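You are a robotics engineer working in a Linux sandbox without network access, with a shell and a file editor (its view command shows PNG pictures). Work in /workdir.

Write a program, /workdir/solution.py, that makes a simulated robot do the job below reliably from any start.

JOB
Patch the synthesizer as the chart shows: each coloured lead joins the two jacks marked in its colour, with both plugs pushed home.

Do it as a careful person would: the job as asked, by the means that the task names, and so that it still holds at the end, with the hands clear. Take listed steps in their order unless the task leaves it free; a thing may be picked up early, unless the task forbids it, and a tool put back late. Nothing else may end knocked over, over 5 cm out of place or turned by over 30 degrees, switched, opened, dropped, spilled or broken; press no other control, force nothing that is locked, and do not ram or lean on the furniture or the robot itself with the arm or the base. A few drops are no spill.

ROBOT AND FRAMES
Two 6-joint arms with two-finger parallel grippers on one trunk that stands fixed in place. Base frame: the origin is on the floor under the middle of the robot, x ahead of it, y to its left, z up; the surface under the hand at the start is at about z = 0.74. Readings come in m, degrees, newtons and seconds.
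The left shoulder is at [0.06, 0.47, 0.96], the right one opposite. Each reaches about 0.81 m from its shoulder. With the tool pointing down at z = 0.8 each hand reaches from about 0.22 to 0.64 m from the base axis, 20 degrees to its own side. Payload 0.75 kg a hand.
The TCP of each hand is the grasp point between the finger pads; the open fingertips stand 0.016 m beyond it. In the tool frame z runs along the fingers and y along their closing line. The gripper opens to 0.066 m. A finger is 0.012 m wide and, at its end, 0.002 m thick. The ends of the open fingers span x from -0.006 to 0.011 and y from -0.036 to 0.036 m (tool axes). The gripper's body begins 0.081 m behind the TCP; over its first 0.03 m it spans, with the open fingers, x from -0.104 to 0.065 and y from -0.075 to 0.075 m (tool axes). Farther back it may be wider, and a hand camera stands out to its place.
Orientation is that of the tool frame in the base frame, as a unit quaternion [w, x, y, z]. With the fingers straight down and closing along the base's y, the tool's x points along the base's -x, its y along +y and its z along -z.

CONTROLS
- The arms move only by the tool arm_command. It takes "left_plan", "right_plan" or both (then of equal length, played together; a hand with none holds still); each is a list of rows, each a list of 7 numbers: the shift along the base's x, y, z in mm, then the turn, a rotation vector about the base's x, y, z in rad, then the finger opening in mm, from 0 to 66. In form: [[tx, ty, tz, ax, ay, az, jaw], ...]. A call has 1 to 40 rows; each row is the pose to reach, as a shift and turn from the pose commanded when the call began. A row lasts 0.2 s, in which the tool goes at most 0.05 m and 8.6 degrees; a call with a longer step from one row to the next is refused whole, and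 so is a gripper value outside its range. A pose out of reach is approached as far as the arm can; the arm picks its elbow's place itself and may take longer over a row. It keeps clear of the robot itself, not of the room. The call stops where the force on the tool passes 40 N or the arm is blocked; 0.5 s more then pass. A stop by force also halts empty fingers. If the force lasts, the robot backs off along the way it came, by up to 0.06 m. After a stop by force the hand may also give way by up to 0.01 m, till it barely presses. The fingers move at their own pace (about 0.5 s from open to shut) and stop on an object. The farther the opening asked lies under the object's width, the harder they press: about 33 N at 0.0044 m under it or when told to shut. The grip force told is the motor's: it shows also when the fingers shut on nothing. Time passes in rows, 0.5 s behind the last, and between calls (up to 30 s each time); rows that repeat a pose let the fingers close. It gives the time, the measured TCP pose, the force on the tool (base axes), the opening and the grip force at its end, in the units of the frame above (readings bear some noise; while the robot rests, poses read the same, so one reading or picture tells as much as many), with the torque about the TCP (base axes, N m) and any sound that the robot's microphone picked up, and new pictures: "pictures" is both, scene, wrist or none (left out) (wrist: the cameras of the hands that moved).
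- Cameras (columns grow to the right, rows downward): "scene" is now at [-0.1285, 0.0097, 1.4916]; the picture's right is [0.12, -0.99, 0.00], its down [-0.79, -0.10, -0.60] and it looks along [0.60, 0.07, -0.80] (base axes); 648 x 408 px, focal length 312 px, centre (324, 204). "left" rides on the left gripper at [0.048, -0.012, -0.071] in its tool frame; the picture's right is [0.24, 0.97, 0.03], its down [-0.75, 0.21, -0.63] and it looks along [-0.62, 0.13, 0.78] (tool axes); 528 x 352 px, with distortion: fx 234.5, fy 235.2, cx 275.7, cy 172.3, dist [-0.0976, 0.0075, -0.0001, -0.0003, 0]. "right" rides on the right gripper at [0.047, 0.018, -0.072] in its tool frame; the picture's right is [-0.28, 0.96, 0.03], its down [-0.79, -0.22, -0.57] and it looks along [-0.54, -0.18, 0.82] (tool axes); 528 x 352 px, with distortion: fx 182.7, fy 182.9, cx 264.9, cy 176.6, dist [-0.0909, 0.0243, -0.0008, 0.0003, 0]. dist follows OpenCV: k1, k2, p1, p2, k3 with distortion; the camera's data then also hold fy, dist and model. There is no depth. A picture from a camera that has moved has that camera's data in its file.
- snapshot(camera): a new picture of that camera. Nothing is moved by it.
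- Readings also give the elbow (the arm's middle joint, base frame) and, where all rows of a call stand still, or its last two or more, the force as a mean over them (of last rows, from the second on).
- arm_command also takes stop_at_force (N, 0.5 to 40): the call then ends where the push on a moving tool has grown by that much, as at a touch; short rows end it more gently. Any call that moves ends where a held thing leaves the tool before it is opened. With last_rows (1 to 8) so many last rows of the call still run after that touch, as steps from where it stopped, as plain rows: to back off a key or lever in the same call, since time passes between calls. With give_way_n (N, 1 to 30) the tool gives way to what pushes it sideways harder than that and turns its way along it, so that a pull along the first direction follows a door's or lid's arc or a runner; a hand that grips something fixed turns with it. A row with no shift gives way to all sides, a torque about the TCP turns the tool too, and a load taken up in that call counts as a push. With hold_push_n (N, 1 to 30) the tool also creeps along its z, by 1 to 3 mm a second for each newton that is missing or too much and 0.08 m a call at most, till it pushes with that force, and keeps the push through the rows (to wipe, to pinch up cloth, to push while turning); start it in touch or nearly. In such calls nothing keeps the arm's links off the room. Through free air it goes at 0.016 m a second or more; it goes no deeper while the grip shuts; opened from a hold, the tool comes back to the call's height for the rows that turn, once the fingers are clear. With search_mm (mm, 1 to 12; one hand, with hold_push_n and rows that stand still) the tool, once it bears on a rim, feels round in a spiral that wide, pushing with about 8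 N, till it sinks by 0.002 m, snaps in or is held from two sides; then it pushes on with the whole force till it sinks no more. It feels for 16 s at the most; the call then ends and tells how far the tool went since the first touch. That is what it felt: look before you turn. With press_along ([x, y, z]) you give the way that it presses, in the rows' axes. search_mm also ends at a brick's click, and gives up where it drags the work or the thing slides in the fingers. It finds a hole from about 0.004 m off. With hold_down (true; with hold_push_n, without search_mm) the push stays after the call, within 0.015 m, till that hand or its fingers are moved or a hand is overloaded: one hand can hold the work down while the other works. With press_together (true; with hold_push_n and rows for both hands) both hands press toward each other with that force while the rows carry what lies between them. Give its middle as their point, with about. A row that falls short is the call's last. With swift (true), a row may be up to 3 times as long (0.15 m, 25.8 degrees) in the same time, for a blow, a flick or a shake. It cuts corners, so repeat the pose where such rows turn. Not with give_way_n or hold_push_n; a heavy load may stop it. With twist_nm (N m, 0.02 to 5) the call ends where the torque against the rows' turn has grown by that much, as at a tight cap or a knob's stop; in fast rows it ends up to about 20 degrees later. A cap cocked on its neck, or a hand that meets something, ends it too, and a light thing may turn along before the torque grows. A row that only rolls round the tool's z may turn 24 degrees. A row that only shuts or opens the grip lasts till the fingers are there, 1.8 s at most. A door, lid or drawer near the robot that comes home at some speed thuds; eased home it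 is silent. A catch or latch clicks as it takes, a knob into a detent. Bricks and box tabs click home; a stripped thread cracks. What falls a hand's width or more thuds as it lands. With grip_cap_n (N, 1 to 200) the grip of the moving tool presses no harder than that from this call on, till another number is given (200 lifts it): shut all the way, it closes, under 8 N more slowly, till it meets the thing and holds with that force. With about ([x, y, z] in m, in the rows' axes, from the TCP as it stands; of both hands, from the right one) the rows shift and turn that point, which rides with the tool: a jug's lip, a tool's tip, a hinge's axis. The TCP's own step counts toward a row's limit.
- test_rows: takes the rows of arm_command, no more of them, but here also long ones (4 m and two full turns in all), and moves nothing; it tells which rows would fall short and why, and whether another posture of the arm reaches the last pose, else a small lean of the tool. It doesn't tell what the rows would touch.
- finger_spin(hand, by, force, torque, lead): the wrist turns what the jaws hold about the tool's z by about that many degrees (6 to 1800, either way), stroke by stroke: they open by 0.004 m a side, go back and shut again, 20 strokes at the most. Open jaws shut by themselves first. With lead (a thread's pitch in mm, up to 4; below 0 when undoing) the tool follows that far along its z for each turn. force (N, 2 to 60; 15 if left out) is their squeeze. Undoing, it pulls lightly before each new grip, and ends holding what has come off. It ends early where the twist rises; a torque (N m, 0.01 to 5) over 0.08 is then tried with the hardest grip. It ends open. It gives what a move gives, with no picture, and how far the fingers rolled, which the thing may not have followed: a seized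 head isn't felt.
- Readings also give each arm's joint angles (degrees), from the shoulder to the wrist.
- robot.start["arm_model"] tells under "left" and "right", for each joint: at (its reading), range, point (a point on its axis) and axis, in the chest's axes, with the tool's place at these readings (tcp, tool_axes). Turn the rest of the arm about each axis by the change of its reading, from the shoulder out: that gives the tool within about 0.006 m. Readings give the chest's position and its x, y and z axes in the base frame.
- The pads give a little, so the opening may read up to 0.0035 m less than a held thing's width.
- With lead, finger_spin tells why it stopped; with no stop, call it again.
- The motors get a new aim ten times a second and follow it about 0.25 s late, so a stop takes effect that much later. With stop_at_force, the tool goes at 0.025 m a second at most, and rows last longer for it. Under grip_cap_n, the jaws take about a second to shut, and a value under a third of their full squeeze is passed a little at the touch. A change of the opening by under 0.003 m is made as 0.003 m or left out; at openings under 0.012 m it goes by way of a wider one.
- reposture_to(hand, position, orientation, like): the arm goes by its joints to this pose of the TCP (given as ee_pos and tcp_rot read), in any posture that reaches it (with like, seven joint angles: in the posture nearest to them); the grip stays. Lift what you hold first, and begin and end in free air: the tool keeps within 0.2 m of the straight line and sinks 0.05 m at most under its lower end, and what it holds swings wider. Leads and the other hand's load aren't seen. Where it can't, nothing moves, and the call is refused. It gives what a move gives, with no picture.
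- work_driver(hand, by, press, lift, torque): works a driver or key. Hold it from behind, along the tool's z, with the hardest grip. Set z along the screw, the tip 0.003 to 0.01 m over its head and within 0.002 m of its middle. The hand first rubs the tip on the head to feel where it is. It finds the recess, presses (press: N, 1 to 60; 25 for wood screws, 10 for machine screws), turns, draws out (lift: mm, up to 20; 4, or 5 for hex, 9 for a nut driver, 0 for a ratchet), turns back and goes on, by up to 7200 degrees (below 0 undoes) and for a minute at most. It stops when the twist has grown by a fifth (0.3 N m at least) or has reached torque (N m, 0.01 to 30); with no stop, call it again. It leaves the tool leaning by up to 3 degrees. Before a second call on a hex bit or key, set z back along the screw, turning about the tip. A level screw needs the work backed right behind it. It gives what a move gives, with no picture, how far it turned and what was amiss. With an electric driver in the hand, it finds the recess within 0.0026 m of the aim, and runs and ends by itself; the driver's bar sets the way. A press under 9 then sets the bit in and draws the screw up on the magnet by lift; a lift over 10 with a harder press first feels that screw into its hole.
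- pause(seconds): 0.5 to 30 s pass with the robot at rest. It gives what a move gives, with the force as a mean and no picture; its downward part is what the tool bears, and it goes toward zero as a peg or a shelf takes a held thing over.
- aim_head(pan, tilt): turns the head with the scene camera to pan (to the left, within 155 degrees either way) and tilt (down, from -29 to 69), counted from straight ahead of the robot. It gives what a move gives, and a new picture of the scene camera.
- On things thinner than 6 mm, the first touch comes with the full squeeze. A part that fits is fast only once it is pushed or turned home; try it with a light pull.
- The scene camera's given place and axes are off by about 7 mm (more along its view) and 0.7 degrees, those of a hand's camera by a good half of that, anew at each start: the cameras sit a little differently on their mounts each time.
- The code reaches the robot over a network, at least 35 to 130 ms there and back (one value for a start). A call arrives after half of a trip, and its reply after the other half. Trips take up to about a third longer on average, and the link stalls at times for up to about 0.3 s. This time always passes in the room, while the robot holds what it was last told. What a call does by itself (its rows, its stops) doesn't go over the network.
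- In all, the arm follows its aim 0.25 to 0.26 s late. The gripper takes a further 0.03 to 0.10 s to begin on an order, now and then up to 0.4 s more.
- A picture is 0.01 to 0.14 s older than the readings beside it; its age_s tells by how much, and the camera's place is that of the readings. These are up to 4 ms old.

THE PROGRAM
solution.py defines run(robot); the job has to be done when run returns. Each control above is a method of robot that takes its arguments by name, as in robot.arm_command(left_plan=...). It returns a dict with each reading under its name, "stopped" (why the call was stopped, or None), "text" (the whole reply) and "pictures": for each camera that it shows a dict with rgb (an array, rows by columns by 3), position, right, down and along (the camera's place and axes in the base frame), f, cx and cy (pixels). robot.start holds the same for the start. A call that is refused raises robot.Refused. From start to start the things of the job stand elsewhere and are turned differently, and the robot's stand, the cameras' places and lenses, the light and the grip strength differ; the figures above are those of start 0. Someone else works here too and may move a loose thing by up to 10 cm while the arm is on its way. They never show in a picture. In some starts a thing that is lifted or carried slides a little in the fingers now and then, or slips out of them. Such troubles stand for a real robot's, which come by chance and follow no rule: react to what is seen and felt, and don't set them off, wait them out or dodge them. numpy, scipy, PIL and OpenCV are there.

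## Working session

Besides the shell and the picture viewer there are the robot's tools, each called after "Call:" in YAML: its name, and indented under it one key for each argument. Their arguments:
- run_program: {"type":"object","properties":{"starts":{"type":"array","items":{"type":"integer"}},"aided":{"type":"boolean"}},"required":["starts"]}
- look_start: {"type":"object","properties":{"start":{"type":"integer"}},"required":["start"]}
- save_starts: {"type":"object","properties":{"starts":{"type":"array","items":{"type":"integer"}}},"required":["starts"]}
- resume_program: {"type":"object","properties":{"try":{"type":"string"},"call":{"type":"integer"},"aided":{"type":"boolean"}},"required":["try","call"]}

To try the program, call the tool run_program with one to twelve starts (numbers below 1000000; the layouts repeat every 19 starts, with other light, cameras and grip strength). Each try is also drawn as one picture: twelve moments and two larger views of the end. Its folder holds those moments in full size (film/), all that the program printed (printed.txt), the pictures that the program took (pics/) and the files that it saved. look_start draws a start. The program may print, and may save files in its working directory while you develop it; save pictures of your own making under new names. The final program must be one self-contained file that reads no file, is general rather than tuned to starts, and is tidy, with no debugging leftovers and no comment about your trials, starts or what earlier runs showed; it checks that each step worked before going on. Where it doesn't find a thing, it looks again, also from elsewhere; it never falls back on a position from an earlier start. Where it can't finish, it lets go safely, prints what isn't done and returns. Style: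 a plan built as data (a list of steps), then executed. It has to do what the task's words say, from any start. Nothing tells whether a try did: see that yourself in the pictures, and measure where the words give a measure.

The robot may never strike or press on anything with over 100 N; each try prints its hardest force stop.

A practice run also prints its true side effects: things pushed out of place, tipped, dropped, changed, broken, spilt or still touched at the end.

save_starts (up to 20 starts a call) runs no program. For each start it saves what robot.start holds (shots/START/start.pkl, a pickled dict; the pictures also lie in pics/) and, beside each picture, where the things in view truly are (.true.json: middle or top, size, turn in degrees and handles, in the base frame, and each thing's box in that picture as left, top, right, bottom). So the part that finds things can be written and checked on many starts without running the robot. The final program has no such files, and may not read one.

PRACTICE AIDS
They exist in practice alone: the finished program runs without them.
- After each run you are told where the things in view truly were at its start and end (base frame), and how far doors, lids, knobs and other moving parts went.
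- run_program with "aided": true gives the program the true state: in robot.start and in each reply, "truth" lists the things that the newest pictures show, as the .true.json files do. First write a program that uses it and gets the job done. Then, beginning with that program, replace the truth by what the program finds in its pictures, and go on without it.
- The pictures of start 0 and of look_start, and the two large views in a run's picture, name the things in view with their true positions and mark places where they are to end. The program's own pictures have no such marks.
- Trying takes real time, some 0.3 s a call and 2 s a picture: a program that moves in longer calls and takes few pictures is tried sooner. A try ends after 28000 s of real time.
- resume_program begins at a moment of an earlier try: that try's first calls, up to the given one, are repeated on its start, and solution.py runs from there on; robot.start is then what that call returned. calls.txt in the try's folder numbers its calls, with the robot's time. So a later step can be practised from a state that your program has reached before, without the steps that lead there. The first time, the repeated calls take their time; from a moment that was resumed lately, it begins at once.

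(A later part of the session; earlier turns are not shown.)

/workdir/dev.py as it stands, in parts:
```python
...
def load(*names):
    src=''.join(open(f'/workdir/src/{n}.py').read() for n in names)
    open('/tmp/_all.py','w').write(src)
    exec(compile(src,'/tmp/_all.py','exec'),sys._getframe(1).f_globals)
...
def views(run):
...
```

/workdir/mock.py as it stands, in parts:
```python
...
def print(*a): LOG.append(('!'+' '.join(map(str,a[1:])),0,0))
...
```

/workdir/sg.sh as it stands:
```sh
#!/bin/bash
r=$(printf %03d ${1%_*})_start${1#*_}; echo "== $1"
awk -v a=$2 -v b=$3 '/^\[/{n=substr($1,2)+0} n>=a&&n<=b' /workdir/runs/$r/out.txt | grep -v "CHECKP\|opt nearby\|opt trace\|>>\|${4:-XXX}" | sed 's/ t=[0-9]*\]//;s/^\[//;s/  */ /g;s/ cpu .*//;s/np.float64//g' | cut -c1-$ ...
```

```bash
cd /workdir && cat src/plan.py && cat src/room.py
```

```text
# ---------------------------------------------------------------------------------------------- the plan

Step = namedtuple("Step", "colour jacks later")    # join these jacks with this lead, and keep it off the later ones


def make_plan(pairs):
    """The steps, from right to left and from front to back. The left arm plugs in wherever it reaches, so the loops,
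    which the right hand lays toward itself, stay behind the work."""
    def rank(colour):
        jacks = JACKS[list(pairs[colour])]
        return round(jacks.sum(axis=0) @ [1.2, 1, 0], 3), jacks[:, 1].min()

    order = sorted(pairs, key=rank)
    return [Step(colour, pairs[colour], [jack for other in order[i + 1:] for jack in pairs[other]])
            for i, colour in enumerate(order)]


def assign(rig, step):
    """The arm that does a step's plugging, and its jacks: first the one toward the other arm."""
    def cost(arm):
        return sum(plan_seating(rig, arm, jack)[1] for jack in step.jacks) - 0.5 * arm.side

    worker = min(rig.arms, key=cost)
    return worker, sorted(step.jacks, key=lambda jack: rig.room.jacks[jack, 1] * worker.side)


def advance(rig, step, worker, jacks, failures):
    """The next action that a step needs, going by what the hands hold, and its arguments; None once it is done."""
    helper, jacks = rig.other(worker), [jack for jack in jacks if jack not in rig.room.seated]
    if worker.hold is READY:
        aid = catch_other_end if len(jacks) == 2 else take_cable
        return (plug_in, worker, step.colour, jacks[0]) if helper.hold or failures[aid] > 4 else (aid, worker, step.colour)
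    if helper.hold is BY_CABLE:
        return lay_cable, helper, step.later
    if not jacks:
        return None,
    if worker.hold and helper.hold:
        return let_go, worker, WIDE
    if helper.hold:
        return hand_over, helper, step.colour, READY, plan_seating(rig, worker, jacks[0])[0][1]
    if worker.hold:
        return hand_over, worker, step.colour, BY_PIN, PIN_SLANT
    if len(jacks) == 1 and failures[pick_up] > 1 + failures[unplug]:
        return unplug, worker, step.colour
    return pick_up, step.colour, worker


def recover(rig):
    """After a trouble: note what the hands still hold, and take them back into free air."""
    for arm in rig.arms:
        if arm.hold and not arm.grips(arm.hold):
            attempt(let_go, rig, arm, 25)
        attempt(drop_cable, rig, arm)
        if arm.tool[2, 3] < rig.room.panel[2, 3] + 0.12 or arm.stuck:
            attempt(withdraw, rig, arm, 2)
        arm.aim_known, arm.stuck = arm.aim_known and not arm.stuck, False
        attempt(rig.fix_aim, arm)


def empty_hands(rig):
    if all(arm.hold for arm in rig.arms):
        attempt(let_go, rig, min(rig.arms, key=lambda arm: arm.tool[2, 3]), WIDE)
    for arm in rig.arms:
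        if arm.hold and not attempt(put_down, rig, arm):
            attempt(let_go, rig, arm, WIDE)
            recover(rig)


def carry_out(rig, step):
    """Work on a step until both its plugs are in, or too much has gone wrong."""
    rig.room.lead, failures, (worker, jacks) = step.colour, Counter(), assign(rig, step)
    while sum(failures.values()) < 16 and failures[pick_up] < 7:
        action, *arguments = advance(rig, step, worker, jacks, failures)
        if action is None:
            return
        rig.retries = failures[action]
        if action is unplug:
            failures[unplug], failures[catch_other_end] = failures[unplug] + 1, 1
        if not (attempt(action, rig, *arguments) and attempt(rig.check_holds)):
            failures[action] += 1
            recover(rig)
            if action is hand_over and failures[action] % 5 == 0:
                empty_hands(rig)
    empty_hands(rig)


def run(robot):
    rig = Rig(robot)
    if not any(attempt(survey_room, rig) and attempt(study_chart, rig) for _ in range(3)):
        print("Not done: no lead is patched")
        return
    plan = make_plan(rig.room.pairs)
    for step in plan + plan:    # the second round takes up what the first had to leave
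        carry_out(rig, step)
    if not attempt(travel, rig, {arm: parked(arm) for arm in rig.arms}):
        recover(rig)
    for step in plan:
        if any(jack not in rig.room.seated or jack in rig.room.loose for jack in step.jacks):
            print("Not done: the %s lead is not home in both its jacks" % step.colour)


# ---------------------------------------------------------------------------------------------- keeping clear

def finger_balls():
    """Balls that fill a shut finger: x, y, z, radius."""
    balls = []
    for back in (0.001, 0.005, 0.011, 0.019, 0.03, 0.044, 0.06):
        radius = 0.001 + 0.125 * back
        for x in np.linspace(-0.002 - 0.535 * back + radius, 0.008 + 0.293 * back - radius, 3):
            balls.append((x, 0.25 * back, 0.016 - back, radius))
    return np.array(balls)


FINGER = finger_balls()
ROUGH_FINGER = np.array([(3, 2, 8, 8), (0, 7, -12, 16), (-4, 14, -45, 28)]) / 1000
HAND = np.array([(49, 0, -72, 22), (30, 0, -95, 20), (-45, 0, -108, 24), (-82, 0, -107, 29), (0, 0, -135, 35),
                 (0, 0, -170, 32)] + [(0, y, -100, 27) for y in (-54, -18, 18, 54)]) / 1000
CROSSBAR = -0.115 * UP
PLUG_BALLS = np.array([(0, 0, -19, 6.6), (0, 0, -6, 6.6), (0, 0, 11, 3), (0, 0, 25, 3)]) / 1000
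PLATFORM_EDGE, PLATFORM_TOP, WALLS = 0.20, 0.835, 0.66
CABLE_BEND, LOOP_HEIGHT = 0.022, 0.1
LEGS = (0.131, 0.161)    # free cable between a hand that holds its middle and the first plug, and the second
UNBEARABLE = 60          # the cost of a posture at which it is not taken


def arm_balls(arm, q, jaw, rough):
    """Centres, radii and wished clearances of balls that fill an arm from the elbow on; if rough, with its plug."""
    elbow, wrist, tool = arm.kin.chain(q)
    finger, hand = (ROUGH_FINGER if rough else FINGER) + [0, jaw / 2000, 0, 0], HAND.copy()
    hand[:2, 1] = arm.mount[1, 3]
    local = np.vstack([finger, finger * [1, -1, 1, 1], hand])
    if rough and arm.hold:
        local = np.vstack([local, np.column_stack([apply(arm.held, PLUG_BALLS[:, :3]), PLUG_BALLS[:, 3]])])
    forearm = wrist[:, None] + np.linspace(0, 0.8, 5)[:, None] * (elbow - wrist)[:, None]
    wished = np.clip(0.0025 - 0.11 * local[:, 2], 0.001, 0.015)
    return np.hstack([apply(tool, local[:, :3]), forearm]), np.r_[local[:, 3], [0.038] * 5], np.r_[wished, [0.015] * 5]


def hanging(plug, size):
    """Points along a lead that hangs from a plug; the last two are the other plug's front face and tip."""
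    tail = -plug[..., :3, 2]
    along = np.r_[0.02, 0.045, 0.07, 0.1, 0.14, 0.18, 0.22, 0.26, CABLE_LENGTH + np.cumsum([0, TAIL_LENGTH, PIN_LENGTH]) * size]
    first = np.arccos(np.clip(-tail[..., 2:], -1, 1))
    angle = 4 * np.arctan(np.tan(first / 4) * np.exp(-along / CABLE_BEND))
    out = 2 * CABLE_BEND * (np.sin(first / 2) - np.sin(angle / 2))
    drop = along - 2 * CABLE_BEND * (np.cos(angle / 2) - np.cos(first / 2))
    return (apply(plug, -UP * TAIL_LENGTH * size)[..., None, :]
            + out[..., None] * unit(tail * LEVEL)[..., None, :] - drop[..., None] * UP)


def slack(first, last, cable=CABLE_LENGTH):
    """How much of a length of cable is to spare between two poses that it leaves against their z."""
    chord = last[..., :3, 3] - first[..., :3, 3]
    bends = sum(1 - np.sqrt(0.501 - 0.5 * dot(unit(chord), axis)) for axis in (first[..., :3, 2], -last[..., :3, 2]))
    return cable - length(chord) - 2 * CABLE_BEND * bends


def leg_slacks(tails, middle):
    """The same for the stretches from the plugs' tails to the cable's middle."""
    return [slack(*leg) for leg in zip(tails, (middle @ pose(about(X, np.pi)), middle), LEGS)]


def spanning(*tails):
    """Points between which the cable runs from one plug's tail to the other's: taut, and sagging."""
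    share = np.linspace(0.1, 0.9, 7)[:, None]
    first, last = (apply(tail, -UP * CABLE_BEND)[..., None, :] for tail in tails)
    taut = first + share * (last - first)
    return np.hstack([taut, taut - UP * share * (1 - share) * np.sqrt(np.maximum(slack(*tails), 0))[:, None, None]])


def least_share(points, radii, wished, others, other_radii, other_wished):
    """The least clearance between two sets of balls, as a share of the wished one."""
    squares = dot(points, points)[..., None] + dot(others, others)[:, None] - 2 * points @ others.swapaxes(1, 2)
    return ((np.sqrt(np.abs(squares)) - np.add.outer(radii, other_radii)) / np.add.outer(wished, other_wished)).min(axis=(1, 2))


def nearness(share):
    """The cost of a clearance that is this share of the wished one."""
    return 4 * np.clip(1 - share, 0, 1) ** 2 + 25 * np.log1p(np.maximum(0.3 - share, 0))


def from_nearest(points, places):
    """Level distance from points to the nearest of some places."""
    if not len(places):
        return np.ones(points.shape[:-1])
    places, points = np.array(places)[:, :2], points[..., :2]
    return np.sqrt(np.abs(dot(points, points) + (dot(places, places) - 2 * points @ places.T).min(axis=-1)))


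class Room:
    """The synthesizer with the plugs in it, the chart and the table."""

    def __init__(self, panel, size):
        self.panel, self.size = panel, size
        self.chart, self.chart_size = None, 1.0
        self.pairs = None         # colour: its two jacks, as the chart shows them
        self.lead = None          # the colour at hand
        self.seated = {}          # jack: colour
        self.loose = set()        # jacks whose plugs did not snap home
        self.tries = Counter()    # jack: failed tries
        self.loops = []           # places in the panel's frame over which cables were laid

    @property
    def ends(self):
        """The jacks that hold the lead at hand."""
        return [jack for jack, colour in self.seated.items() if colour == self.lead]

    @property
    def anchor(self):
        """The jack that holds one end of the lead at hand, while its other end is still out."""
        return self.ends[0] if len(self.ends) == 1 else None

    @property
    def table(self):
        return self.panel[2, 3] - CASE_HEIGHT * self.size

    @property
    def jacks(self):
        return apply(self.panel, JACKS * self.size)

    def home(self, jack, forward=0.0):
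        """The pose of a plug that is pushed home."""
        return pose(leaning(forward, 0), self.jacks[jack])

    def tail(self, plug):
        return plug @ pose(position=-UP * TAIL_LENGTH * self.size)

    def chart_gap(self, points):
        local = apply(inverse(self.chart), points) / self.chart_size
        return box_gap(local, [0, -CHART_SIDE, -0.1], [CHART_HEIGHT, CHART_SIDE, 0])

    def gap(self, points):
        """Distance from points to the nearest hard thing but the table."""
        local = apply(inverse(self.panel), points) / self.size
        case = box_gap(local, [CASE_FRONT, -CASE_SIDE, -1], [CASE_BACK, CASE_SIDE, 0])
        knobs = box_gap(local, KNOBS[-1] - [0.01, 0.01, 1], KNOBS[0] + [0.01, 0.01, 0.02])
        plugs = box_gap(np.stack([from_nearest(local, JACKS[list(self.seated)]), local[..., 2]], -1), -1, [BODY_RADIUS, 0.03])
        chart, platform = self.chart_gap(points), box_gap(points[..., ::2], -1, [PLATFORM_EDGE, PLATFORM_TOP])
        return np.min([self.size * np.min([case, knobs, plugs], axis=0), chart, platform, WALLS - np.abs(points[..., 1])], axis=0)

    def loop_gap(self, points):
        """Distance from points to the space that the cables of the seated plugs may fill; a hand in it may get hooked."""
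        local = apply(inverse(self.panel), points)
        beside = from_nearest(local, [*JACKS[list(self.seated)] * self.size, *self.loops])
        return np.maximum(beside - 0.045, local[..., 2] - LOOP_HEIGHT)

    def shows_table(self, eye, points, panel_too):
        """Which points on the table are not hidden from an eye by the chart (or the synthesizer)."""
        def crossing(plane, size):
            start, ends = apply(inverse(plane), eye), apply(inverse(plane), points)
            return (start + (ends - start) * start[2] / (start[2] - ends[..., 2:]))[..., :2] / size

        clear = box_gap(crossing(self.chart, self.chart_size), [0, -CHART_SIDE], [CHART_HEIGHT, CHART_SIDE]) > 0.003
        case = box_gap(crossing(self.panel, self.size), [CASE_FRONT - 0.03, -CASE_SIDE], [CASE_BACK, CASE_SIDE]) < 0
        return clear & ~(case & panel_too)


def arm_crowding(room, arm, q, jaw, wary=0.0, wading=0.014):
    """How near rows of joint angles bring an arm to its limits and to things. `wary` (m) wishes more room;
    `wading` (m) is how deep it may go into the loops at little cost."""
    points, radii, wished = arm_balls(arm, q, jaw, wary)
    gaps = np.minimum(room.gap(points), points[..., 2] - room.table) - radii
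    bulk = radii > (0.015 if jaw > 30 else 0.019)
    return (arm.kin.strain(q) + nearness((gaps / (wished + wary)).min(axis=1)) + excess(-gaps.min(axis=1), 0.005, 0.002)
            + excess((radii[bulk] - room.loop_gap(points[:, bulk])).max(axis=1), -wary / 2, wading))


def crowding(rig, postures, jaws=None, wary=0.0, fixed=None):
    """The same for postures {arm: joint angles}, with the lead and with the other arm, which stays (or is at `fixed`)."""
    room, cost, shapes, tools = rig.room, 0.0, {}, {}
    for arm in rig.arms:
        q = np.atleast_2d(postures.get(arm, arm.q if fixed is None else fixed))
        jaw = (jaws or {}).get(arm, max(arm.jaw, arm.opening * 1000))
        points, radii, wished = arm_balls(arm, q, jaw, wary)
        shapes[arm], tools[arm] = (points, radii, wished + 0.001 + wary / 2), arm.kin.forward(q)
        if arm in postures:
            cost = cost + arm_crowding(room, arm, q, jaw, wary)
    if np.min(length(shapes[rig.arms[0]][0][:, 0] - shapes[rig.arms[1]][0][:, 0])) < 0.45:
        cost = cost + nearness(least_share(*shapes[rig.arms[0]], *shapes[rig.arms[1]]))
    plugs = {arm: tools[arm] @ arm.held for arm in rig.arms if arm.hold}
    middles = [plugs.pop(arm) for arm in rig.arms if arm.hold is BY_CABLE]
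    tails = [room.tail(plug) for plug in [*map(room.home, room.ends), *plugs.values()]][:2]
    if middles:
        return cost + sum(excess(-spare, -0.02, 0.008) for spare in leg_slacks(tails, middles[0]))
    if plugs and len(tails) > 1:
        cable = spanning(*tails)
        cameras = [apply(tools[arm], arm.mount[:3, 3]) for arm in rig.arms]
        snag = sum(excess(-length(cable - camera[:, None]).min(axis=1), -0.075, 0.015) for camera in cameras)
        return cost + 6 * np.log1p(snag / 6) + excess(-slack(*tails), -0.025, 0.015)
    for arm, plug in plugs.items():
        lead = hanging(plug, room.size)
        lead[..., 2] = np.maximum(lead[..., 2], room.table)
        gaps, cable = np.minimum(room.gap(lead), room.loop_gap(lead)).min(axis=1), lead[:, :None if wary else -3]
        cost = cost + (arm in postures) * np.log1p(excess(-gaps, -0.02 - wary / 2, 0.012))
        cost = cost + 0.3 * nearness(least_share(cable, [CABLE_RADIUS], [0.008], *shapes[rig.other(arm)]))
    return cost


def follow(rig, paths, speed):
    """Move along paths. A hand that sets out from among the loops stops on its way, to feel whether one has hooked on it."""
    stops = set()
    for arm, path in paths.items():
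        points, radii, _ = arm_balls(arm, np.vstack([arm.q, path]), arm.jaw, False)
        points, radii = points[:, radii > 0.019], radii[radii > 0.019]
        gaps = rig.room.loop_gap(points[0]) - radii
        gone = length(points[1:] - points[0])[:, gaps.argmin()] * (gaps.min() < 0.03)
        stops |= {np.argmax(gone > way) + 1 for way in (0.06, 0.12, 0.18) if gone.max() > way + 0.03} | {len(path)}
    for first, last in zip([0] + sorted(stops), sorted(stops)):
        rig.move({arm: path[first:last] for arm, path in paths.items()}, speed)
        rig.check_holds()
        for arm, path in paths.items():
            arm.stuck = length((arm.kin.forward(path[last - 1]) - arm.tool)[:3, 3]) > 0.016
            if arm.stuck:
                raise Trouble("something holds the %s arm back" % arm.hand)


def travel(rig, goals, speed=0.2):
    """Take arms to joint angles {arm: angles} together, on a curve that keeps clear of things."""
    arms, share = list(goals), np.linspace(0, 1, 19)[1:, None]
    bows = np.hstack([3 * share * (1 - share) ** 2, 3 * share ** 2 * (1 - share)])

    def curves(values):
        bulges = values.reshape(-1, len(arms), 2, 6)
        return {arm: arm.q + share * (goals[arm] - arm.q) + bows @ bulges[:, i] for i, arm in enumerate(arms)}

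    def along(values, wary=0.02):
        return crowding(rig, {arm: q.reshape(-1, 6) for arm, q in curves(values).items()}, wary=wary).reshape(len(values), -1)

    values = np.zeros(12 * len(arms))
    costs = along(values[None])[0]
    if np.any(costs > 1 + np.maximum(costs[0] * (1 - 4 * share[:, 0] ** 2), costs[-1] * (1 - 4 * (1 - share[:, 0]) ** 2))):
        for spread in (0.3, 0.6, 1.0):
            values = minimise(lambda v: along(v).mean(axis=1) + 0.075 / spread * dot(v, v),
                              values, [spread] * len(values), 150, 7)[0]
            if along(values[None], 0.0).max() < 20 + max(crowding(rig, {arm: arm.q for arm in arms}), crowding(rig, goals)):
                break
        else:
            raise Trouble("there is no clear way for the %s arm" % arms[0].hand)
    follow(rig, {arm: q[0] for arm, q in curves(values[None]).items()}, speed)


def feasible(rig, cost, centres, spread, count=600, rounds=8):
    """The values that cost least; after a failure, others that cost little more."""
    whim, phases = 0.4 * min(rig.retries, 3), DICE.uniform(0, 2 * np.pi, len(spread))
    values, least = minimise(lambda v: cost(v) + whim * np.cos(v / spread + phases).sum(axis=1), centres, spread, count, rounds)
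    if least > UNBEARABLE:
        raise Trouble("no posture of the arms was found")
    return values


def nearby(rig, arm, tool, play):
    """Joint angles for a tool pose, or for one about `play` (m) from it that is easier to reach."""
    spread = np.repeat([12 * play, play], 3)

    def cost(v):
        q = arm.kin.solve(nudged(tool, v))
        return arm_crowding(rig.room, arm, q, arm.jaw) + 4 * length(v / spread) ** 2 + length(q - arm.q) ** 2

    return arm.kin.solve(nudged(tool, minimise(cost, np.zeros(6), spread, 200, 6)[0]))


def shed_cable(rig, arm):
    """Tip the side of a hand at which a cable pulls toward that pull, so that the cable slides off. Gives the way of the pull."""
    tool = arm.tool
    force, moment = (np.array(rig.reply[arm.hand + name]) @ tool[:3, :3] for name in ("_force", "_moment"))
    outward, pull = unit(np.cross(UP, moment - np.cross(CROSSBAR, force))), unit(arm.force - 5 * UP)
    hook, wish = apply(tool, CROSSBAR + 0.06 * outward), unit(pull + 0.3 * DICE.normal(size=3))

    def postures(v):
        return arm.kin.solve(pose(turn(v[..., :3]), hook + v[..., 3:] + pull * 0.015) @ shifted(tool, -hook))

    def cost(v):
        return (crowding(rig, {arm: postures(v)}, wary=0.01) + arm.kin.strain(postures(v / 2)) + (length(v[:, 3:]) / 0.01) ** 2
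                + 40 * (1 - turn(v[:, :3]) @ tool[:3, :3] @ outward @ wish) ** 2 + length(postures(v) - arm.q) ** 2)

    values = minimise(cost, np.zeros(6), [0.5, 0.5, 0.5, 0.01, 0.01, 0.01])[0]
    rig.move({arm: postures(np.outer([0, 0.25, 0.5, 0.75, 1], values))}, 0.08, free=False)
    return pull


def withdraw(rig, arm, steps):
    """Raise a hand step by step as far as its lead allows, feeling whether a cable has hooked on it."""
    way, free = unit(5 * UP - arm.force if arm.stuck else UP - arm.tool[:3, 2] * LEVEL * 0.6), 0
    for _ in range(steps + 8):
        goal = nearby(rig, arm, shifted(arm.tool, 0.028 * way), 0.003)
        if (arm.hold or arm.stuck) and crowding(rig, {arm: goal}) > crowding(rig, {arm: arm.q}) + 3:
            return
        rig.move({arm: [goal]}, 0.08, free=False)
        free += 1
        if dot((arm.kin.forward(goal) - arm.tool)[:3, 3], way) > 0.008 and dot(arm.force, way) < -6:
            way, free, arm.stuck = -shed_cable(rig, arm), 0, True
        elif free == steps:
            return
    raise Trouble("a cable holds the %s hand back" % arm.hand)


def parked(arm):
    return arm.kin.solve(pose(leaning(-0.2 * arm.side, 0.35), [0.37, 0.42 * arm.side, 1.12]))
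```

```bash
cd /workdir && W=220 ./sg.sh 46_142 1319 1400 | tail -70; ls runs 2>/dev/null | tail -3; ls
```

```text
== 46_142
1319 grip r 0 1.7 F -9 -11 1
1319 closed held 3.2 -0.0 5.9 phi 76.5
1319 PLUG_IN left red 0
1320 rings track_panel 4
1320 opt plan_waiting 3.8 0.48 0.14 0.90 -0.59 -0.18 1.08
1321 mv follow l 520 242 939 e -1.6 -1.1 0.7 F -9 3 -1 o 12.3 r 480 139 912 e -0.1 0.2 2.3 F -8 -14 1 o 1.7
1322 mv take_aim l 523 244 888 e 1.2 1.0 -0.3 F -1 0 2 o 12.3
1323 fit see_own 0.80 d -1.6 -0.3 1.4 tilt -0.0 -0.6
1323 held firm 4.8 -0.3 27.1 lat -0.6 slid 0.0 0.80
1324 rings see_jacks 1
1325 mv stir l 520 244 860 e -0.9 0.7 -1.7 F 9 -6 -3 o 12.3
1326 mv stir l 520 245 858 e -0.5 1.3 0.2 F 0 -0 3 o 12.3
1327 rings see_jacks 2
1327 aim held 4.8 -0.3 27.1 phi 21.2 fix 0.1 -0.1 0.2 tip -1.6 0.4 8.3
1328 @ dry -0.1 -1.8 5.0 F -3 1 2
1329 @ dry 1.1 1.4 6.7 F 1 -1 3
1330 @ dry -0.3 0.4 6.4 F 3 -1 3
1331 @ dip 1.0 1.1 0.7 F 2 -0 7
1332 @ press 6.0 () -0.6 -0.6 -1.3 lean -0.0 0.1 F -1 -1 2
1333 @ deep -1.4 -1.1 -8.1 9.0
1333 @ press 9.0 () -1.4 -1.1 -8.1 lean -0.4 -0.1 F -2 1 4
1334 @ deep -1.9 -0.7 -16.1 14.0
1334 @ press 14.0 () -1.9 -0.7 -16.1 lean -0.3 0.1 F 3 -2 13
1335 @ press 14.0 (0.0,) -0.1 -0.5 -17.6 lean 0.1 0.1 F -5 1 18
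1336 @ press 18.0 (0.0,) -0.1 -0.2 -18.2 lean 0.1 0.1 F -4 2 22
1337 @ press 21.433431807206482 ((0.015),) -1.1 -0.0 -24.2 lean -0.2 0.3 F 8 -4 16
1338 @ press 21.433431807206482 ((0.015),) SNAP -0.8 -0.1 -29.9 lean -0.1 0.0 F 3 -2 25
1339 @ press 21.433431807206482 ((0.02),) SNAP -0.3 0.3 -31.5 lean 0.2 0.5 F 10 -4 18
1340 @ press 0.0 () SNAP -0.0 -0.2 -31.7 lean -0.0 -0.2 F -6 4 6
1341 grip l 23 23.0 F -3 2 3
1343 mv plug_in l 523 245 837 e -0.7 0.9 -0.9 F -0 -0 -5 o 23.2
1344 mv withdraw l 521 249 866 e 1.3 -1.1 1.0 F 8 -4 -3 o 23.2
1345 mv withdraw l 517 254 894 e -0.2 0.1 1.2 F 0 -2 -5 o 23.2
1345 LAY_CABLE right
1345 opt lay_cable 4.5 0.44 0.15 0.86 -0.04 0.58 0.67
1345 opt travel 3.3
1346 mv follow r 462 148 900 e 0.1 -2.3 -5.8 F -4 -10 0 o 1.7 l 505 273 966 e -1.1 0.1 -1.0 F -1 -0 -5 o 23.2
1347 mv follow r 462 151 909 e 3.3 -2.9 -1.8 F 1 0 -1 o 1.7 l 487 300 1030 e -0.7 0.2 1.2 F 9 -2 2 o 23.2
1348 mv follow r 463 152 914 e 5.1 -2.9 0.5 F -1 -3 0 o 1.7 l 469 320 1067 e -1.0 -0.5 0.1 F 9 -3 2 o 23.2
1349 mv follow r 445 144 866 e 5.2 -2.1 1.4 F 4 4 2 o 1.7 l 369 420 1122 e -1.3 0.3 1.8 F 6 -1 4 o 23.2
1350 grip r 36.0 35.8 F -1 -3 3
1351 mv withdraw r 436 133 885 e 3.1 -2.8 -3.6 F 9 16 -4 o 35.8
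1352 mv withdraw r 429 121 902 e 1.2 -3.4 -8.6 F 11 16 -6 o 35.8
1353 mv lay_cable r 446 93 912 e 2.5 -5.9 -22.1 F 14 22 -11 o 35.8
Trouble: a move was stopped: stopped in row 4 (right hand): the force on the tool passed its limit at 40 N (the readings are from after the stop); the commanded pose is now the measured one
1354 RECOVER
1355 mv withdraw r 446 89 917 e 1.7 -0.8 -6.1 F -3 -10 -13 o 35.8
1356 mv withdraw r 452 98 929 e 1.6 -0.8 -13.7 F -9 -16 -18 o 35.8
1356 SHED_CABLE right
1356 opt shed_cable 9.0 0.95 1.71 -1.19 -0.00 -0.01 -0.00
Trouble: a move was stopped: stopped in row 26 (right hand): the force on the tool passed its limit at 40 N (the readings are from after the stop); the commanded pose is now the measured one
 File "solution.py", line 2485, in main
 overlook(rig)
 File "solution.py", line 1400, in overlook
 travel(rig, {arm: parked(arm) for arm in rig.arms})
 File "solution.py", line 1204, in travel
 follow(rig, {arm: q[0] for arm, q in curves(values[None]).items()}, speed)
 File "solution.py", line 1174, in follow
 rig.move({arm: path[first:last] for arm, path in paths.items()}, speed)
 File "solution.py", line 2411, in w
 t0 = time.process_time(); r = f(*a, **k); after(_caller(), r, time.process_time() - t0, *a, **k); return r
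 File "solution.py", line 953, in move
 self.play({arm: np.column_stack([np.interp(times, clock, joint) for joint in joints.T])
 for arm, joints in zip(paths, dense)})
 File "solution.py", line 938, in play
 self.command({arm: arm.aims(path[part], np.broadcast_to(loads, (count, 6))[part]) for arm, path in paths.items()})
 File "solution.py", line 931, in command
 raise Trouble("a move was stopped: %s" % hitch)
<run_path>.Trouble: a move was stopped: stopped in row 4 (right hand): the force on the tool passed its limit at 40 N (the readings are from after the stop); the commanded pose is now the measured one
046_start149
046_start151
046_start99
br.py
build.py
cg.py
ch2.py
ch3.py
ch4.py
ch5.py
chr.py
cn.py
crop.py
dev.py
e1.py
e2.py
e3.py
e4.py
e5.py
e6.py
e7.py
ed.py
exp
fe.py
fs.py
hb.py
hk.py
ho.py
ins.py
km.py
lint.py
lk.py
m2.py
mock.py
mont.py
mt.py
o.sh
o1.txt
o2.txt
oc.py
op.py
op2.py
own.py
p1.py
p2.py
p3.py
p4.py
pics
pr.py
ps.py
pt.py
r1.py
r2.py
r3.py
r4.py
r5.py
r6.py
r7.py
r9.py
rf.py
rod.py
runs
sc.py
seg.sh
sg.sh
shots
sm.py
sn.py
solution.py
src
src_029
src_034
src_036
src_036b
src_037
src_038
src_042
src_045
src_046
src_old
start0
t.py
t1.py
t2.py
t3.py
tc.py
tp.py
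tw.py
v
vw.py
w1.py
w2.py
w3.py
w4.py
w5.py
wb.py
wh.py
wk.py
wt.py
wv.py
zj.py
```

```bash
cd /workdir && cat src/seat.py
```

```text
# ---------------------------------------------------------------------------------------------- plugging in

DIPS = np.array([(0, 0, 0), (0, 0, 0), (2, 0, 0), (-2, 0, 0), (0, 1.8, 0), (0, -1.8, 0)]) / 1000    # ahead and left of the aim
FIRST_PUSH = 14.0    # N


def plan_seating(rig, arm, jack, held=None):
    """The heading and slant with which an arm best plugs into a jack, facing the other arm, and their cost."""
    room, wish = rig.room, -0.9 * arm.side + 0.5 * np.sin(2.1 * rig.room.tries[jack])

    def cost(v):
        home = room.home(jack, v[:, 0])
        tool = grasp(home, READY, v[:, 1]) if held is None else home @ inverse(held)
        return (arm_crowding(room, arm, arm.kin.solve(tool), 22, wading=0.05) + ((v[:, 0] - wish) / 0.8) ** 2
                + arm.kin.strain(arm.kin.solve(shifted(tool, UP * 0.1))) + ((v[:, 1] - 0.4) / 0.15) ** 2)

    return minimise(cost, [bearing(room.jacks[jack] - arm.kin.shoulder), 0.4], [0.7, 0.12], 200, 5)


class Seating:
    """One plug's way into one jack."""

    def __init__(self, rig, arm, colour, jack):
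        self.rig, self.arm, self.colour, self.pin = rig, arm, colour, PIN_LENGTH * rig.room.size
        self.forward, self.slant = plan_seating(rig, arm, jack, arm.held)[0][0], min(np.arcsin(arm.held[0, 2]), 0.46)
        self.tries = rig.room.tries[jack]
        self.home = rig.room.home(jack, self.forward)
        self.fix = pose()                    # turns the arm's own idea of a pose into the true one
        self.aim, self.steer = None, None    # joint aims with the tip at the jack's mouth, and their change as it shifts
        self.entry = None                    # the tool's pose as the tip came to the panel

    def over(self, height, aside=0.0):
        """The tool pose with the plug's tip this high over the jack."""
        return inverse(self.fix) @ shifted(self.home, UP * (self.pin + height) + aside) @ inverse(self.arm.held)

    def waiting(self):
        """Joint angles well above the jack."""
        highs = self.arm.kin.solve(np.array([self.over(0.09), self.over(0.07)]))
        return highs[np.argmin(self.arm.kin.strain(highs) + [0, 2])]

    @property
    def tip(self):
        return apply(self.fix @ self.arm.tool @ self.arm.held, UP * self.pin) - self.home[:3, 3]

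    def see_jacks(self):
        view = self.rig.look(self.arm)
        seen = sight_panel(view.at(self.fix @ view.place), self.rig.room.panel, self.rig.room.size, (0.005, 0.003))
        if seen:
            self.fix = seen[0].place @ inverse(view.place)

    def cable_near(self):
        """Whether the newest picture shows a coloured cable over the jack's ring."""
        ring = apply(inverse(self.fix), self.home[:3, 3] + UP * 0.002 + heading(np.arange(40) * np.pi / 20) * 0.0075)
        rgb = sample(cv2.blur(self.arm.view.rgb, (3, 3)), self.arm.view.project(ring)) * self.arm.tint.gain
        return np.mean((length(chroma(rgb)) > 0.25) & (rgb.max(axis=1) > 35)) > 0.06

    def firm(self, play=0.0009):
        """Where the plug is seen in the fingers; None if it has slid."""
        held, slid = see_held(self.rig, self.arm, self.colour)
        return held if (0.002 if slid is None else slid) < play * (1 + self.tries) else None

    def stir(self):
        """Come down in circles, to part the cables that pass over the jack; the plug's body would take them down with it."""
        circles = zip(np.linspace(0.04, 0.008, 36), heading(self.forward + np.arange(36) * np.pi / 6) * 0.013)
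        self.rig.go(self.arm, *[self.over(*place) for place in circles], self.over(0.012), speed=0.04, free=False)
        self.rig.go(self.arm, self.over(0.008))

    def brush(self, reach, height):
        """Push cables that lie on the panel away from the jack with the plug's tip, in strokes to all sides."""
        for way in heading(self.forward + np.arange(5) * 0.8 * np.pi):
            self.rig.go(self.arm, self.over(0.012), self.over(height), speed=0.04)
            self.rig.go(self.arm, self.over(height, way * reach), speed=0.025, free=False)
            self.rig.go(self.arm, self.over(0.012, way * reach))
        self.rig.go(self.arm, self.over(0.014), self.over(0.007), speed=0.04)

    def take_aim(self):
        """Come down over the jack and clear it. Work out how to steer the tip from there with the sticky waist at rest."""
        arm = self.arm
        self.rig.go(arm, self.over(0.04))
        held = self.firm()
        if held is None:
            return False
        arm.held = held
        self.see_jacks()
        self.stir()
        self.see_jacks()
        for reach, anyway in ((0.014, False), (0.023, self.tries)):
            if anyway or self.cable_near():
                self.brush(reach, 0.0015 + 0.0005 * (self.tries % 3))
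                self.see_jacks()
                if self.firm(0.0025) is None:
                    return False
        axes, pivots = arm.kin.axes(arm.q)
        slope = np.hstack([np.cross(axes, apply(arm.tool @ arm.held, UP * self.pin) - pivots), 0.02 * axes])
        self.steer = np.pad(np.linalg.pinv(slope[1:])[:3], ((0, 0), (1, 0)))
        self.aim = np.r_[arm.reading[0], arm.kin.solve(arm.aim)[1:]] - self.tip @ self.steer
        return True

    def stroke(self, aside, height):
        """Rise and come straight down to a height; tell what the tip missed that place by."""
        heights = np.r_[0.008, 0.02, np.linspace(0.02, height, 4 + (height < 0))]
        self.rig.command({self.arm: self.arm.kin.forward(self.aim + (aside + np.outer(heights, UP)) @ self.steer)})
        self.entry = shifted(self.arm.tool, -UP * self.tip[2])
        return self.tip - aside - UP * height

    def find_hole(self):
        """Dip the tip into the jack, after rehearsing the stroke in the air. Dragged, it would turn the plug in the fingers."""
        arm, self.rig.snapped = self.arm, False
        for dip, aside in enumerate(DIPS @ about(Z, -self.forward)):
            for rehearsal in range(5):
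                miss = self.stroke(aside, 0.006)
                self.aim -= miss @ self.steer * (0.5 if dip + rehearsal else 0.9)
                if length(miss * [1, 1, 0.4]) < 0.0007:
                    break
            self.stroke(aside, -0.002)
            for force in (6.0, 9.0, 12.0):
                self.press([force] * 2)
                if self.tip[2] < -0.006:
                    self.press([FIRST_PUSH] * 2)
                    return self.tip[2] < -0.0105
            if self.firm(0.0015) is None:
                break
            sight = apply(arm.tool @ arm.held, UP * self.pin) - arm.view.eye
            error = sight / sight[2] * np.clip(self.tip[2] + 0.0005, -0.002, 0.003) * 0.8 / (1 + dip) ** 2
            arm.held, self.aim = shifted(arm.held, -error @ arm.tool[:3, :3]), self.aim + error @ self.steer
        return False

    def press(self, newtons, rocking=0.0):
        """Push down with these forces, one a row, while rocking the plug about the jack."""
        place = apply(inverse(self.fix), self.home[:3, 3])
        leans = rocking * heading(np.arange(len(newtons)) * 0.8) * np.hanning(len(newtons))[:, None] ** 0.3
        tool = shifted(self.entry, UP * (self.tip[2] - 0.002 * (newtons[-1] > 0 > self.tip[2] + 0.003)))
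        path = self.arm.kin.solve(pose(turn(leans), place) @ shifted(tool, -place))
        self.rig.play({self.arm: path}, np.outer(newtons, self.arm.kin.torques(path[0], place, -UP)))

    def push(self, limit, extra):
        """Push harder, up to `limit` (N), while the plug does not go on, until it is heard to snap in. Over the last
        stretch, where a cable may be caught under its body, push only by `extra` (N) harder."""
        force, most, stalls, gone = FIRST_PUSH, np.inf, 0, np.inf
        for _ in range(16):
            left = self.tip[2] + self.pin
            if self.rig.snapped or stalls > 1 or left < -0.004 or length(self.tip[:2]) > 0.007:
                break
            most = min(most, force + extra) if left < 0.006 else most
            if gone < 0.002:
                spare = limit - max(force + 2, length(self.arm.force))
                stalls += (spare < 4 or force == most) and gone < 0.001
                force = min(force + min(4, spare), most)
            self.press([force] * (10 if stalls else 2), 0.015 * stalls)
            gone = left - self.tip[2] - self.pin
        if self.rig.snapped:
            self.press([np.clip(force, FIRST_PUSH + 3, 25)] * (4 if force < 20 else 12), 0.02 * (force > 20))
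        self.press(np.linspace(force, 0, 5)[1:])

    def see_standing(self):
        """The pose, by the arm's own idea, of the plug that stands in the jack between the fingers, or None."""
        guess = inverse(self.fix @ self.arm.tool) @ shifted(self.home, UP * 0.003)
        plug = see_own(self.rig, self.arm, self.colour, guess, [0.003, 0.003, 0.0007, 0.001, 0.006])
        return None if plug is None else self.arm.tool @ plug

    def take_anew(self):
        """Grip the plug afresh where it stands. That eases it if it is jammed, and undoes any slide of the fingers."""
        rig, arm, plug = self.rig, self.arm, self.see_standing()
        let_go(rig, arm, 23)
        rig.fix_aim(arm)
        plug = inverse(self.fix) @ shifted(self.home, UP * max(self.tip[2] + self.pin, 0.003)) if plug is None else plug
        rig.go(arm, grasp(shifted(plug, -UP * 0.001), READY, self.slant), free=False)
        close_on(rig, arm, READY, plug, UP)
        self.entry = shifted(arm.tool, -UP * self.tip[2])

    def push_home(self):
        """Push with one fresh grip after another for as long as the plug gets deeper; tell whether it has snapped in."""
        heights = [np.inf] * 2
        for effort in range(0, 28, 4):
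            attempt(self.push, min(26 + effort, 32), 4 + effort + self.tries ** 2)
            if self.rig.snapped:
                return True
            self.take_anew()
            heights.append(self.tip[2])
            if heights[-1] > heights[-3] - 0.001:
                break
        return False

    def pull_out(self):
        """Rock the plug out of the jack; the fingers may slip off on the way."""
        rig, arm = self.rig, self.arm
        for _ in range(3):
            tool = arm.tool
            for force in np.arange(10, 26, 3):
                if self.tip[2] < -0.012 and arm.grips(READY):
                    self.press([-force] * 12, 0.025)
            if self.tip[2] > -0.012 and arm.grips(READY):
                rig.go(arm, self.over(0.014), free=False)
            if not arm.grips(READY):
                let_go(rig, arm, 23)
            elif self.tip[2] > 0.002:
                return True
            rig.go(arm, shifted(tool, UP * 0.006), free=False)
            self.take_anew()
        return False


def drop_cable(rig, helper):
    if helper.hold is BY_CABLE:
        let_go(rig, helper, BY_CABLE.jaw)
        withdraw(rig, helper, 2)


def cover(ends, middles, jacks):
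    """How much a lead's loop lies over some jacks, for each of these places of its middle in the panel's frame."""
    legs = np.hstack([np.linspace(JACKS[end], middles * LEVEL, 16, axis=1) for end in ends])
    return np.exp(-length(legs[:, :, None] - JACKS[list(jacks)]).min(axis=1) / 0.015).sum(axis=1)


def lay_cable(rig, helper, later):
    """Draw the lead's loop out flat toward the front and let it go there, clear of the jacks that are needed later."""
    room, worker = rig.room, rig.other(helper)
    tails = [room.tail(room.home(jack)) for jack in room.ends]
    centre = room.jacks[room.ends].mean(axis=0)

    def cost(v):
        middles, q = upright(v), holding(helper, upright(v))
        local = apply(inverse(room.panel), v[:, :3])
        return (crowding(rig, {helper: q}, {helper: BY_CABLE.jaw}, fixed=parked(worker)) + 0.3 * length(q - helper.q) ** 2
                + excess(-room.gap(v[:, :3]), -0.04, 0.01) + ((local[:, 2] - 0.05) / 0.02) ** 2 + (middles[:, 2, 2] / 0.6) ** 2
                + sum(excess(spare, 0.02, 0.03) for spare in leg_slacks(tails, middles))
                + 6 * cover(room.ends, local / room.size, later) + excess(unit(v[:, :3] - centre) @ room.panel[:3, 0], -0.5, 0.4))

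    guesses = [[*centre + [-0.09, 0.04 * helper.side, 0.07], 0.9 * helper.side * np.sin(a), 0.9 * np.cos(a), -helper.side * a]
               for a in (0.6, 1.3)]
    values = feasible(rig, cost, guesses, [0.03, 0.05, 0.02, 0.3, 0.3, 0.4], 500, 10)
    travel(rig, {helper: holding(helper, upright(values)), worker: parked(worker)})
    room.loops.extend(apply(inverse(room.panel), [(centre + values[:3]) / 2, values[:3]]))
    let_go(rig, helper, BY_CABLE.jaw)
    withdraw(rig, helper, 2)
    tool = shifted(helper.tool, UP * 0.04)    # a loop that springs up clings to a finger until it hangs straight between the two
    rig.move({helper: [nearby(rig, helper, tool @ pose(position=apply(inverse(tool), centre) * [0, 1, 0]), 0.003)]}, 0.08)
    withdraw(rig, helper, 2)


def plug_in(rig, arm, colour, jack):
    """Put the held plug into a jack and push it until it snaps home."""
    track_panel(rig)
    room, helper, seating = rig.room, rig.other(arm), Seating(rig, arm, colour, jack)
    high = seating.waiting()
    travel(rig, {arm: high, helper: plan_waiting(rig, helper, seating.home, high) if helper.hold else parked(helper)}, 0.15)
    entered = seating.take_aim() and seating.find_hole()
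    snapped = entered and seating.push_home()
    if not entered or (not snapped and seating.tries < 6 and seating.pull_out()):
        room.tries[jack] += 1
        rig.go(arm, seating.over(0.04))
        drop_cable(rig, helper)
        withdraw(rig, arm, 3)
        show_plug(rig, arm, colour)
        if seating.tries % 3 == 1:
            arm.hold = ASKEW
        raise Trouble("the %s plug does not %s" % (colour, "go home" if entered else "find its jack"))
    if not (snapped or seating.push_home()):
        room.loose.add(jack)
    room.seated[jack] = colour
    let_go(rig, arm, 23)
    rig.fix_aim(arm)
    rig.go(arm, shifted(arm.tool, UP * 0.02))
    withdraw(rig, arm, 2 if helper.hold else 4)


def unplug(rig, arm, colour):
    """Where a lead's fallen end cannot be picked up, draw its other plug out again and lift the lead by that."""
    room, jack = rig.room, rig.room.anchor
    arm.held, arm.jaw = inverse(grasp(pose(), READY, plan_seating(rig, arm, jack)[0][1])), READY.jaw
    room.tries[jack] += bool(rig.retries)
    seating = Seating(rig, arm, colour, jack)
    travel(rig, {arm: seating.waiting(), rig.other(arm): parked(rig.other(arm))})
    for height in (0.025, 0.0):
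        rig.go(arm, seating.over(height))
        seating.see_jacks()
    rig.go(arm, seating.over(-seating.pin), speed=0.03, free=False)
    close_on(rig, arm, READY, inverse(seating.fix) @ seating.home, UP)
    seating.take_anew()
    if not seating.pull_out():
        raise Trouble("the %s plug does not come out" % colour)
    del room.seated[jack]
    room.loose.discard(jack)
    lift_lead(rig, arm)
    show_plug(rig, arm, colour)


def plan_waiting(rig, helper, home, high):
    """Joint angles in which the other hand keeps the lead's second plug, or its middle, while a plug goes home."""
    room, low = rig.room, holding(rig.other(helper), home)
    if helper.hold is BY_CABLE:
        place = (home[:3, 3] + room.jacks[room.anchor]) / 2 + [-0.03, 0.09 * helper.side, 0.11]
        lean, play, wary = [0.6 * helper.side, 0.2], 0.6, 0.015
    else:
        place = home[:3, 3] + [-0.13, 0.09 * helper.side, 0.16]
        lean, play, wary = [-0.1 * helper.side, 0.5], 0.25, 0.03

    def cost(v):
        q = holding(helper, upright(v))
        return (crowding(rig, {helper: q}, wary=wary, fixed=low) + 0.5 * crowding(rig, {helper: q}, wary=wary, fixed=high)
                + excess(-droop(room, upright(v)), -0.2, 0.15) + (length(v[:, :3] - place) / 0.04) ** 2
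                + (length(v[:, 3:5] - lean) / play) ** 2)

    return holding(helper, upright(feasible(rig, cost, [[*place, *lean, -helper.side * a] for a in (0.6, 1.3)],
                                            [0.05, 0.05, 0.03, 0.3, 0.3, 0.4], 400, 10)))
```

```bash
cd /workdir && ls runs/046_start142 runs/046_start142/film; ls runs/046_start142/pics | tail -12; cat runs/046_start142/printed.txt | tail -20; cat vw.py | head -60; cat exp/full.py | tail -70
```

```text
runs/046_start142:
calls.txt
film
film.png
log.pkl
out.txt
pics
printed.txt
solution.py
state_1017.bin
state_103.bin
state_1032.bin
state_1040.bin
state_1074.bin
state_1085.bin
state_1101.bin
state_1111.bin
state_1123.bin
state_1139.bin
state_1168.bin
state_1181.bin
state_1187.bin
state_119.bin
state_1212.bin
state_1224.bin
state_1241.bin
state_1253.bin
state_1269.bin
state_1296.bin
state_1311.bin
state_1319.bin
state_1345.bin
state_1358.bin
state_144.bin
state_159.bin
state_165.bin
state_190.bin
state_201.bin
state_222.bin
state_234.bin
state_250.bin
state_278.bin
state_291.bin
state_297.bin
state_319.bin
state_330.bin
state_346.bin
state_358.bin
state_374.bin
state_399.bin
state_414.bin
state_421.bin
state_446.bin
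state_457.bin
state_473.bin
state_485.bin
state_501.bin
state_530.bin
state_545.bin
state_551.bin
state_577.bin
state_588.bin
state_604.bin
state_614.bin
state_626.bin
state_642.bin
state_677.bin
state_740.bin
state_75.bin
state_753.bin
state_759.bin
state_782.bin
state_794.bin
state_810.bin
state_822.bin
state_834.bin
state_850.bin
state_877.bin
state_892.bin
state_900.bin
state_91.bin
state_925.bin
state_936.bin
state_954.bin
state_964.bin
state_976.bin
state_992.bin
views.pkl

runs/046_start142/film:
00_0s.png
01_94s.png
02_175s.png
03_389s.png
04_582s.png
05_752s.png
06_1051s.png
07_1231s.png
08_1386s.png
09_1596s.png
10_1818s.png
11_2089s.png
962_left.json
962_left.png
976_left.json
976_left.png
990_right.json
990_right.png
992_scene.json
992_scene.png
994_left.json
994_left.png
996_left.json
996_left.png
EXC
from dev import *; loadall()
# vw.py cols scale run:n,n,a-b ...   views with fits drawn (scale 'z' = zoom on the fits)
cols,s=int(sys.argv[1]),sys.argv[2];ims=[]
for spec in sys.argv[3:]:
    run,ns=spec.split(':');d=rundir(run) if run.isdigit() else '/workdir/runs/%03d_start%s'%(int(run.split('_')[0]),run.split('_')[1])
    V,F=pickle.load(open(d+'/views.pkl','rb'))
    for t in ns.split(','):
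        if t=='last': sel=[max(V)]
        elif t[0].isdigit(): a,b=(t.split('-')*2)[:2];sel=[n for n in V if int(a)<=n<=int(b)]
        else: sel=[n for n in V if V[n]['who']==t]
        for n in sel:
            e=V[n];v=View({**e['picture'],'rgb':cv2.imdecode(e['picture']['rgb'],1)},e['place']);fs=[f for f in F if n in f['n']]
            lab='%s:%d %s %s '%(run,n,e['cam'][0],e['who'][:9])+' '.join('%.2f'%f['scores'][f['n'].index(n)] for f in fs[-4:])
            if s=='z':
                if fs: ims.append(drawplug(v,fs[-1]['plug'],1.0,256,lab))
                continue
            im=v.rgb;k=float(s);flip=im.shape[0]==352
            if flip: M=np.array([[-k,0,527*k],[0,-k,351*k]])
            else: c=v.project([.5,.06,.79]);M=np.array([[1.6*k,0,k*(264-1.6*c[0])],[0,1.6*k,k*(176-1.6*c[1])]])
            im=cv2.warpAffine(im,M,(int(528*k),int(352*k)),flags=cv2.INTER_CUBIC)
            for f in fs:
                P=outline(v.eye,f['plug'][None,:3,3],f['plug'][None,:3,2],1.0,MARKS)[0][0]
                for q in v.project(P)@M[:,:2].T+M[:,2]: cv2.circle(im,tuple(int(x) for x in q),0,(0,255,255),-1)
            if 'trace' in e:
                for q in v.project(e['trace'])@M[:,:2].T+M[:,2]: cv2.circle(im,tuple(int(x) for x in q),0,(0,255,255),-1)
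            cv2.putText(im,lab,(4,13),0,.42,(255,255,0),1);ims.append(im)
grid(ims,cols)
    d = apply(p, UP * PIN_LENGTH * rig.room.size) - rig.room.jacks; return _f(d[np.argmin(length(d))], 1e3)
_wrap(G, "loose_plugs", lambda who, r, dt, *a: note("  loose", [(_f(p[:3, 3], 1e3, 0), round(s, 2)) for p, s in r]))
SEAT = [None]
def _st(): s = SEAT[0]; return _f(about(Z, -s.forward) @ s.tip, 1e3)
_wrap(Seating, "__init__", lambda who, r, dt, s, *a: SEAT.__setitem__(0, s))
def _aimed(who, r, dt, s, *a): note("  aim", _held(s.arm), "fix", _f(apply(s.fix, s.arm.tool[:3, 3]) - s.arm.tool[:3, 3], 1e3), "tip", _st())
_wrap(Seating, "take_aim", _aimed)
def _sh(who, r, dt, rig, arm, colour, *a):
    note("  held " + who, _f(r[0][:3, 3], 1e3), "lat %.1f slid %.1f" % (np.degrees(r[0][1, 2]), -1 if r[1] is None else r[1] * 1e3), _f(FITS[-1]["scores"], 1, 2))
    FITS[-1]["plug"] = arm.tool @ r[0]
_wrap(G, "see_held", _sh)
_wrap(G, "see_slant", lambda who, r, dt, rig, arm, *a: note("  slant", _held(arm), _f(FITS[-2]["scores"], 1, 2)))
def _stroked(who, r, dt, s, aside, h):
    note("  @", "dry" if h > 0 else "dip", _st(), "F", _f(s.rig.reply[s.arm.hand + "_force"], 1, 0))
def _missed(who, r, dt, s, n, *a):
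    if who == "find_hole" and (n[-1] == 12 or s.tip[2] < -0.006):
        note("  @ deep", _st(), n[-1])
        if s.tip[2] > -0.006: s.rig.look(s.arm)
def _laid(who, r, dt, rig, *a): rig.look_round()
_wrap(Seating, "press", _missed); _wrap(G, "lay_cable", lambda who, r, dt, rig, h, *a: rig.look(h))
_wrap(Seating, "stroke", _stroked)
_wrap(Seating, "press", lambda who, r, dt, s, n, *a: note("  @ press", n[-1], a, "SNAP" * s.rig.snapped, _st(), "lean", _f((about(Z, -s.forward) @ (s.fix @ s.arm.tool @ s.arm.held)[:3, 2])[:2], 57.3), "F", _f(s.rig.reply[s.arm.hand + "_force"], 1, 0)))
def _announce(name):
    f = G[name]
    def w(rig, *a, **k):
        note(name.upper(), *[getattr(x, "hand", x) for x in a if isinstance(x, (str, int, Arm))]); return f(rig, *a, **k)
    G[name] = w
for _n in ("pick_up", "hand_over", "catch_other_end", "plug_in", "recover", "show_plug", "put_down", "shed_cable", "take_cable", "lay_cable", "hang_anew", "unplug"): _announce(_n)
_advance = advance
def advance(rig, step, *a):
    NOW[0] = step.colour
    if step.colour in FORCE and rig.room.anchor is not None and rig.other(a[0]).hold is BY_PIN:
        FORCE.remove(step.colour); print("NOT a trouble: forced drop"); let_go(rig, rig.other(a[0]), WIDE); a[2][pick_up] = 2; overlook(rig)
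    if 'body' in FORCE: FORCE.remove('body'); a[2][pick_up] = 2
    if TROUBLES[0] >= LIMIT: raise Exception("too many troubles")
    for arm in rig.arms: arm.picture = {**arm.picture, "rgb": arm.picture["rgb"] * 0}
    rig.head_picture = {**rig.head_picture, "rgb": rig.head_picture["rgb"] * 0}; rig.reply = {**rig.reply, "pictures": None}
    checkpoint((rig, PLAN)); return _advance(rig, step, *a)
def main(robot, state):
    global PLAN
    try:
        if state:
            rig, PLAN = state; rig.retries = 0; [a.__dict__.update(stuck=False, gripped=a.held) for a in rig.arms]; PLAN = make_plan({s.colour: s.jacks for s in PLAN})
        else:
            rig = Rig(robot); assert any(attempt(survey_room, rig) and attempt(study_chart, rig) for _ in range(3)); PLAN = make_plan(rig.room.pairs)
        rig.room.__dict__ = {**Room(None, None).__dict__, **rig.room.__dict__}
        todo = [s for s in PLAN if not all(j in rig.room.seated for j in s.jacks)][:LEADS]
        for step in todo * (1 if state else 2):
            carry_out(rig, step)
            if not all(j in rig.room.seated for j in step.jacks): print("GAVE UP", step.colour)
        overlook(rig)
        print("SEATED", len(rig.room.seated), rig.room.loose or "")
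    finally:
        pickle.dump((VIEWS, FITS), open("views.pkl", "wb"))
_wrap(G, "search_lead", lambda who, r, dt, *a: note("  chosen %.1f" % r.cost, r.arm.hand, _f(r.plug[:3, 3], 1e3, 0), "entry", _f(r.entry, 1e3, 0), r.jaw))

def _standing(who, r, dt, s): FITS[-1]["plug"] = s.arm.tool @ FITS[-1]["plug"]; note("  @ standing", r is not None and _f(about(Z, -s.forward) @ ((s.fix @ r)[:3, 3] - s.home[:3, 3]), 1e3), _f(FITS[-1]["scores"], 1, 2))
_wrap(Seating, "see_standing", _standing)
_wrap(G, "let_go", lambda who, r, dt, rig, arm, *a: who == "plug_in" and rig.look(arm))
_wrap(Seating, "push_home", lambda who, r, dt, s, *a: r or print("NOT SNAPPED"))
_wrap(Seating, "pull_out", lambda who, r, dt, s: note("  pulled", r))
_wrap(Seating, "brush", lambda who, r, dt, s, *a: note("  @ brushed", _f(a, 1e3)))

TROUBLES = [0]
_wrap(G, "recover", lambda *a: TROUBLES.__setitem__(0, TROUBLES[0] + 1))
def _aimed2(who, r, dt, s): who == "unplug" and s.rig.look_round()
_wrap(Seating, "pull_out", _aimed2); _wrap(G, "lift_lead", lambda who, r, dt, rig, arm: who == "unplug" and rig.look_round())
def _traced(who, r, dt, shot, p, way):
    VIEWS[PROXY.n]["trace"] = r[0]; note("  trace %.2f" % r[1], _f(r[0][5] - p[5], 1e3))
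_wrap(G, "trace_cable", _traced)
```

```bash
cd /workdir && python - <<'E'
import pickle
from dev import *
V,F=pickle.load(open('runs/046_start142/views.pkl','rb'))
print([(n,V[n]['who'],V[n]['cam']) for n in V if n>1290])
E
python vw.py 3 0.8 46_142:1311-1360
```

```text
[(1293, 'plug_in', 'left'), (1300, 'see_plug', 'left'), (1302, 'see_plug', 'left'), (1304, 'see_plug', 'left'), (1310, 'see_slant', 'right'), (1311, 'see_own', 'left'), (1315, 'take_cable', 'right'), (1317, 'take_cable', 'right'), (1320, 'track_panel', 'scene'), (1323, 'see_own', 'left'), (1324, 'see_jacks', 'left'), (1327, 'see_jacks', 'left'), (1342, 'plug_in', 'left')]
```

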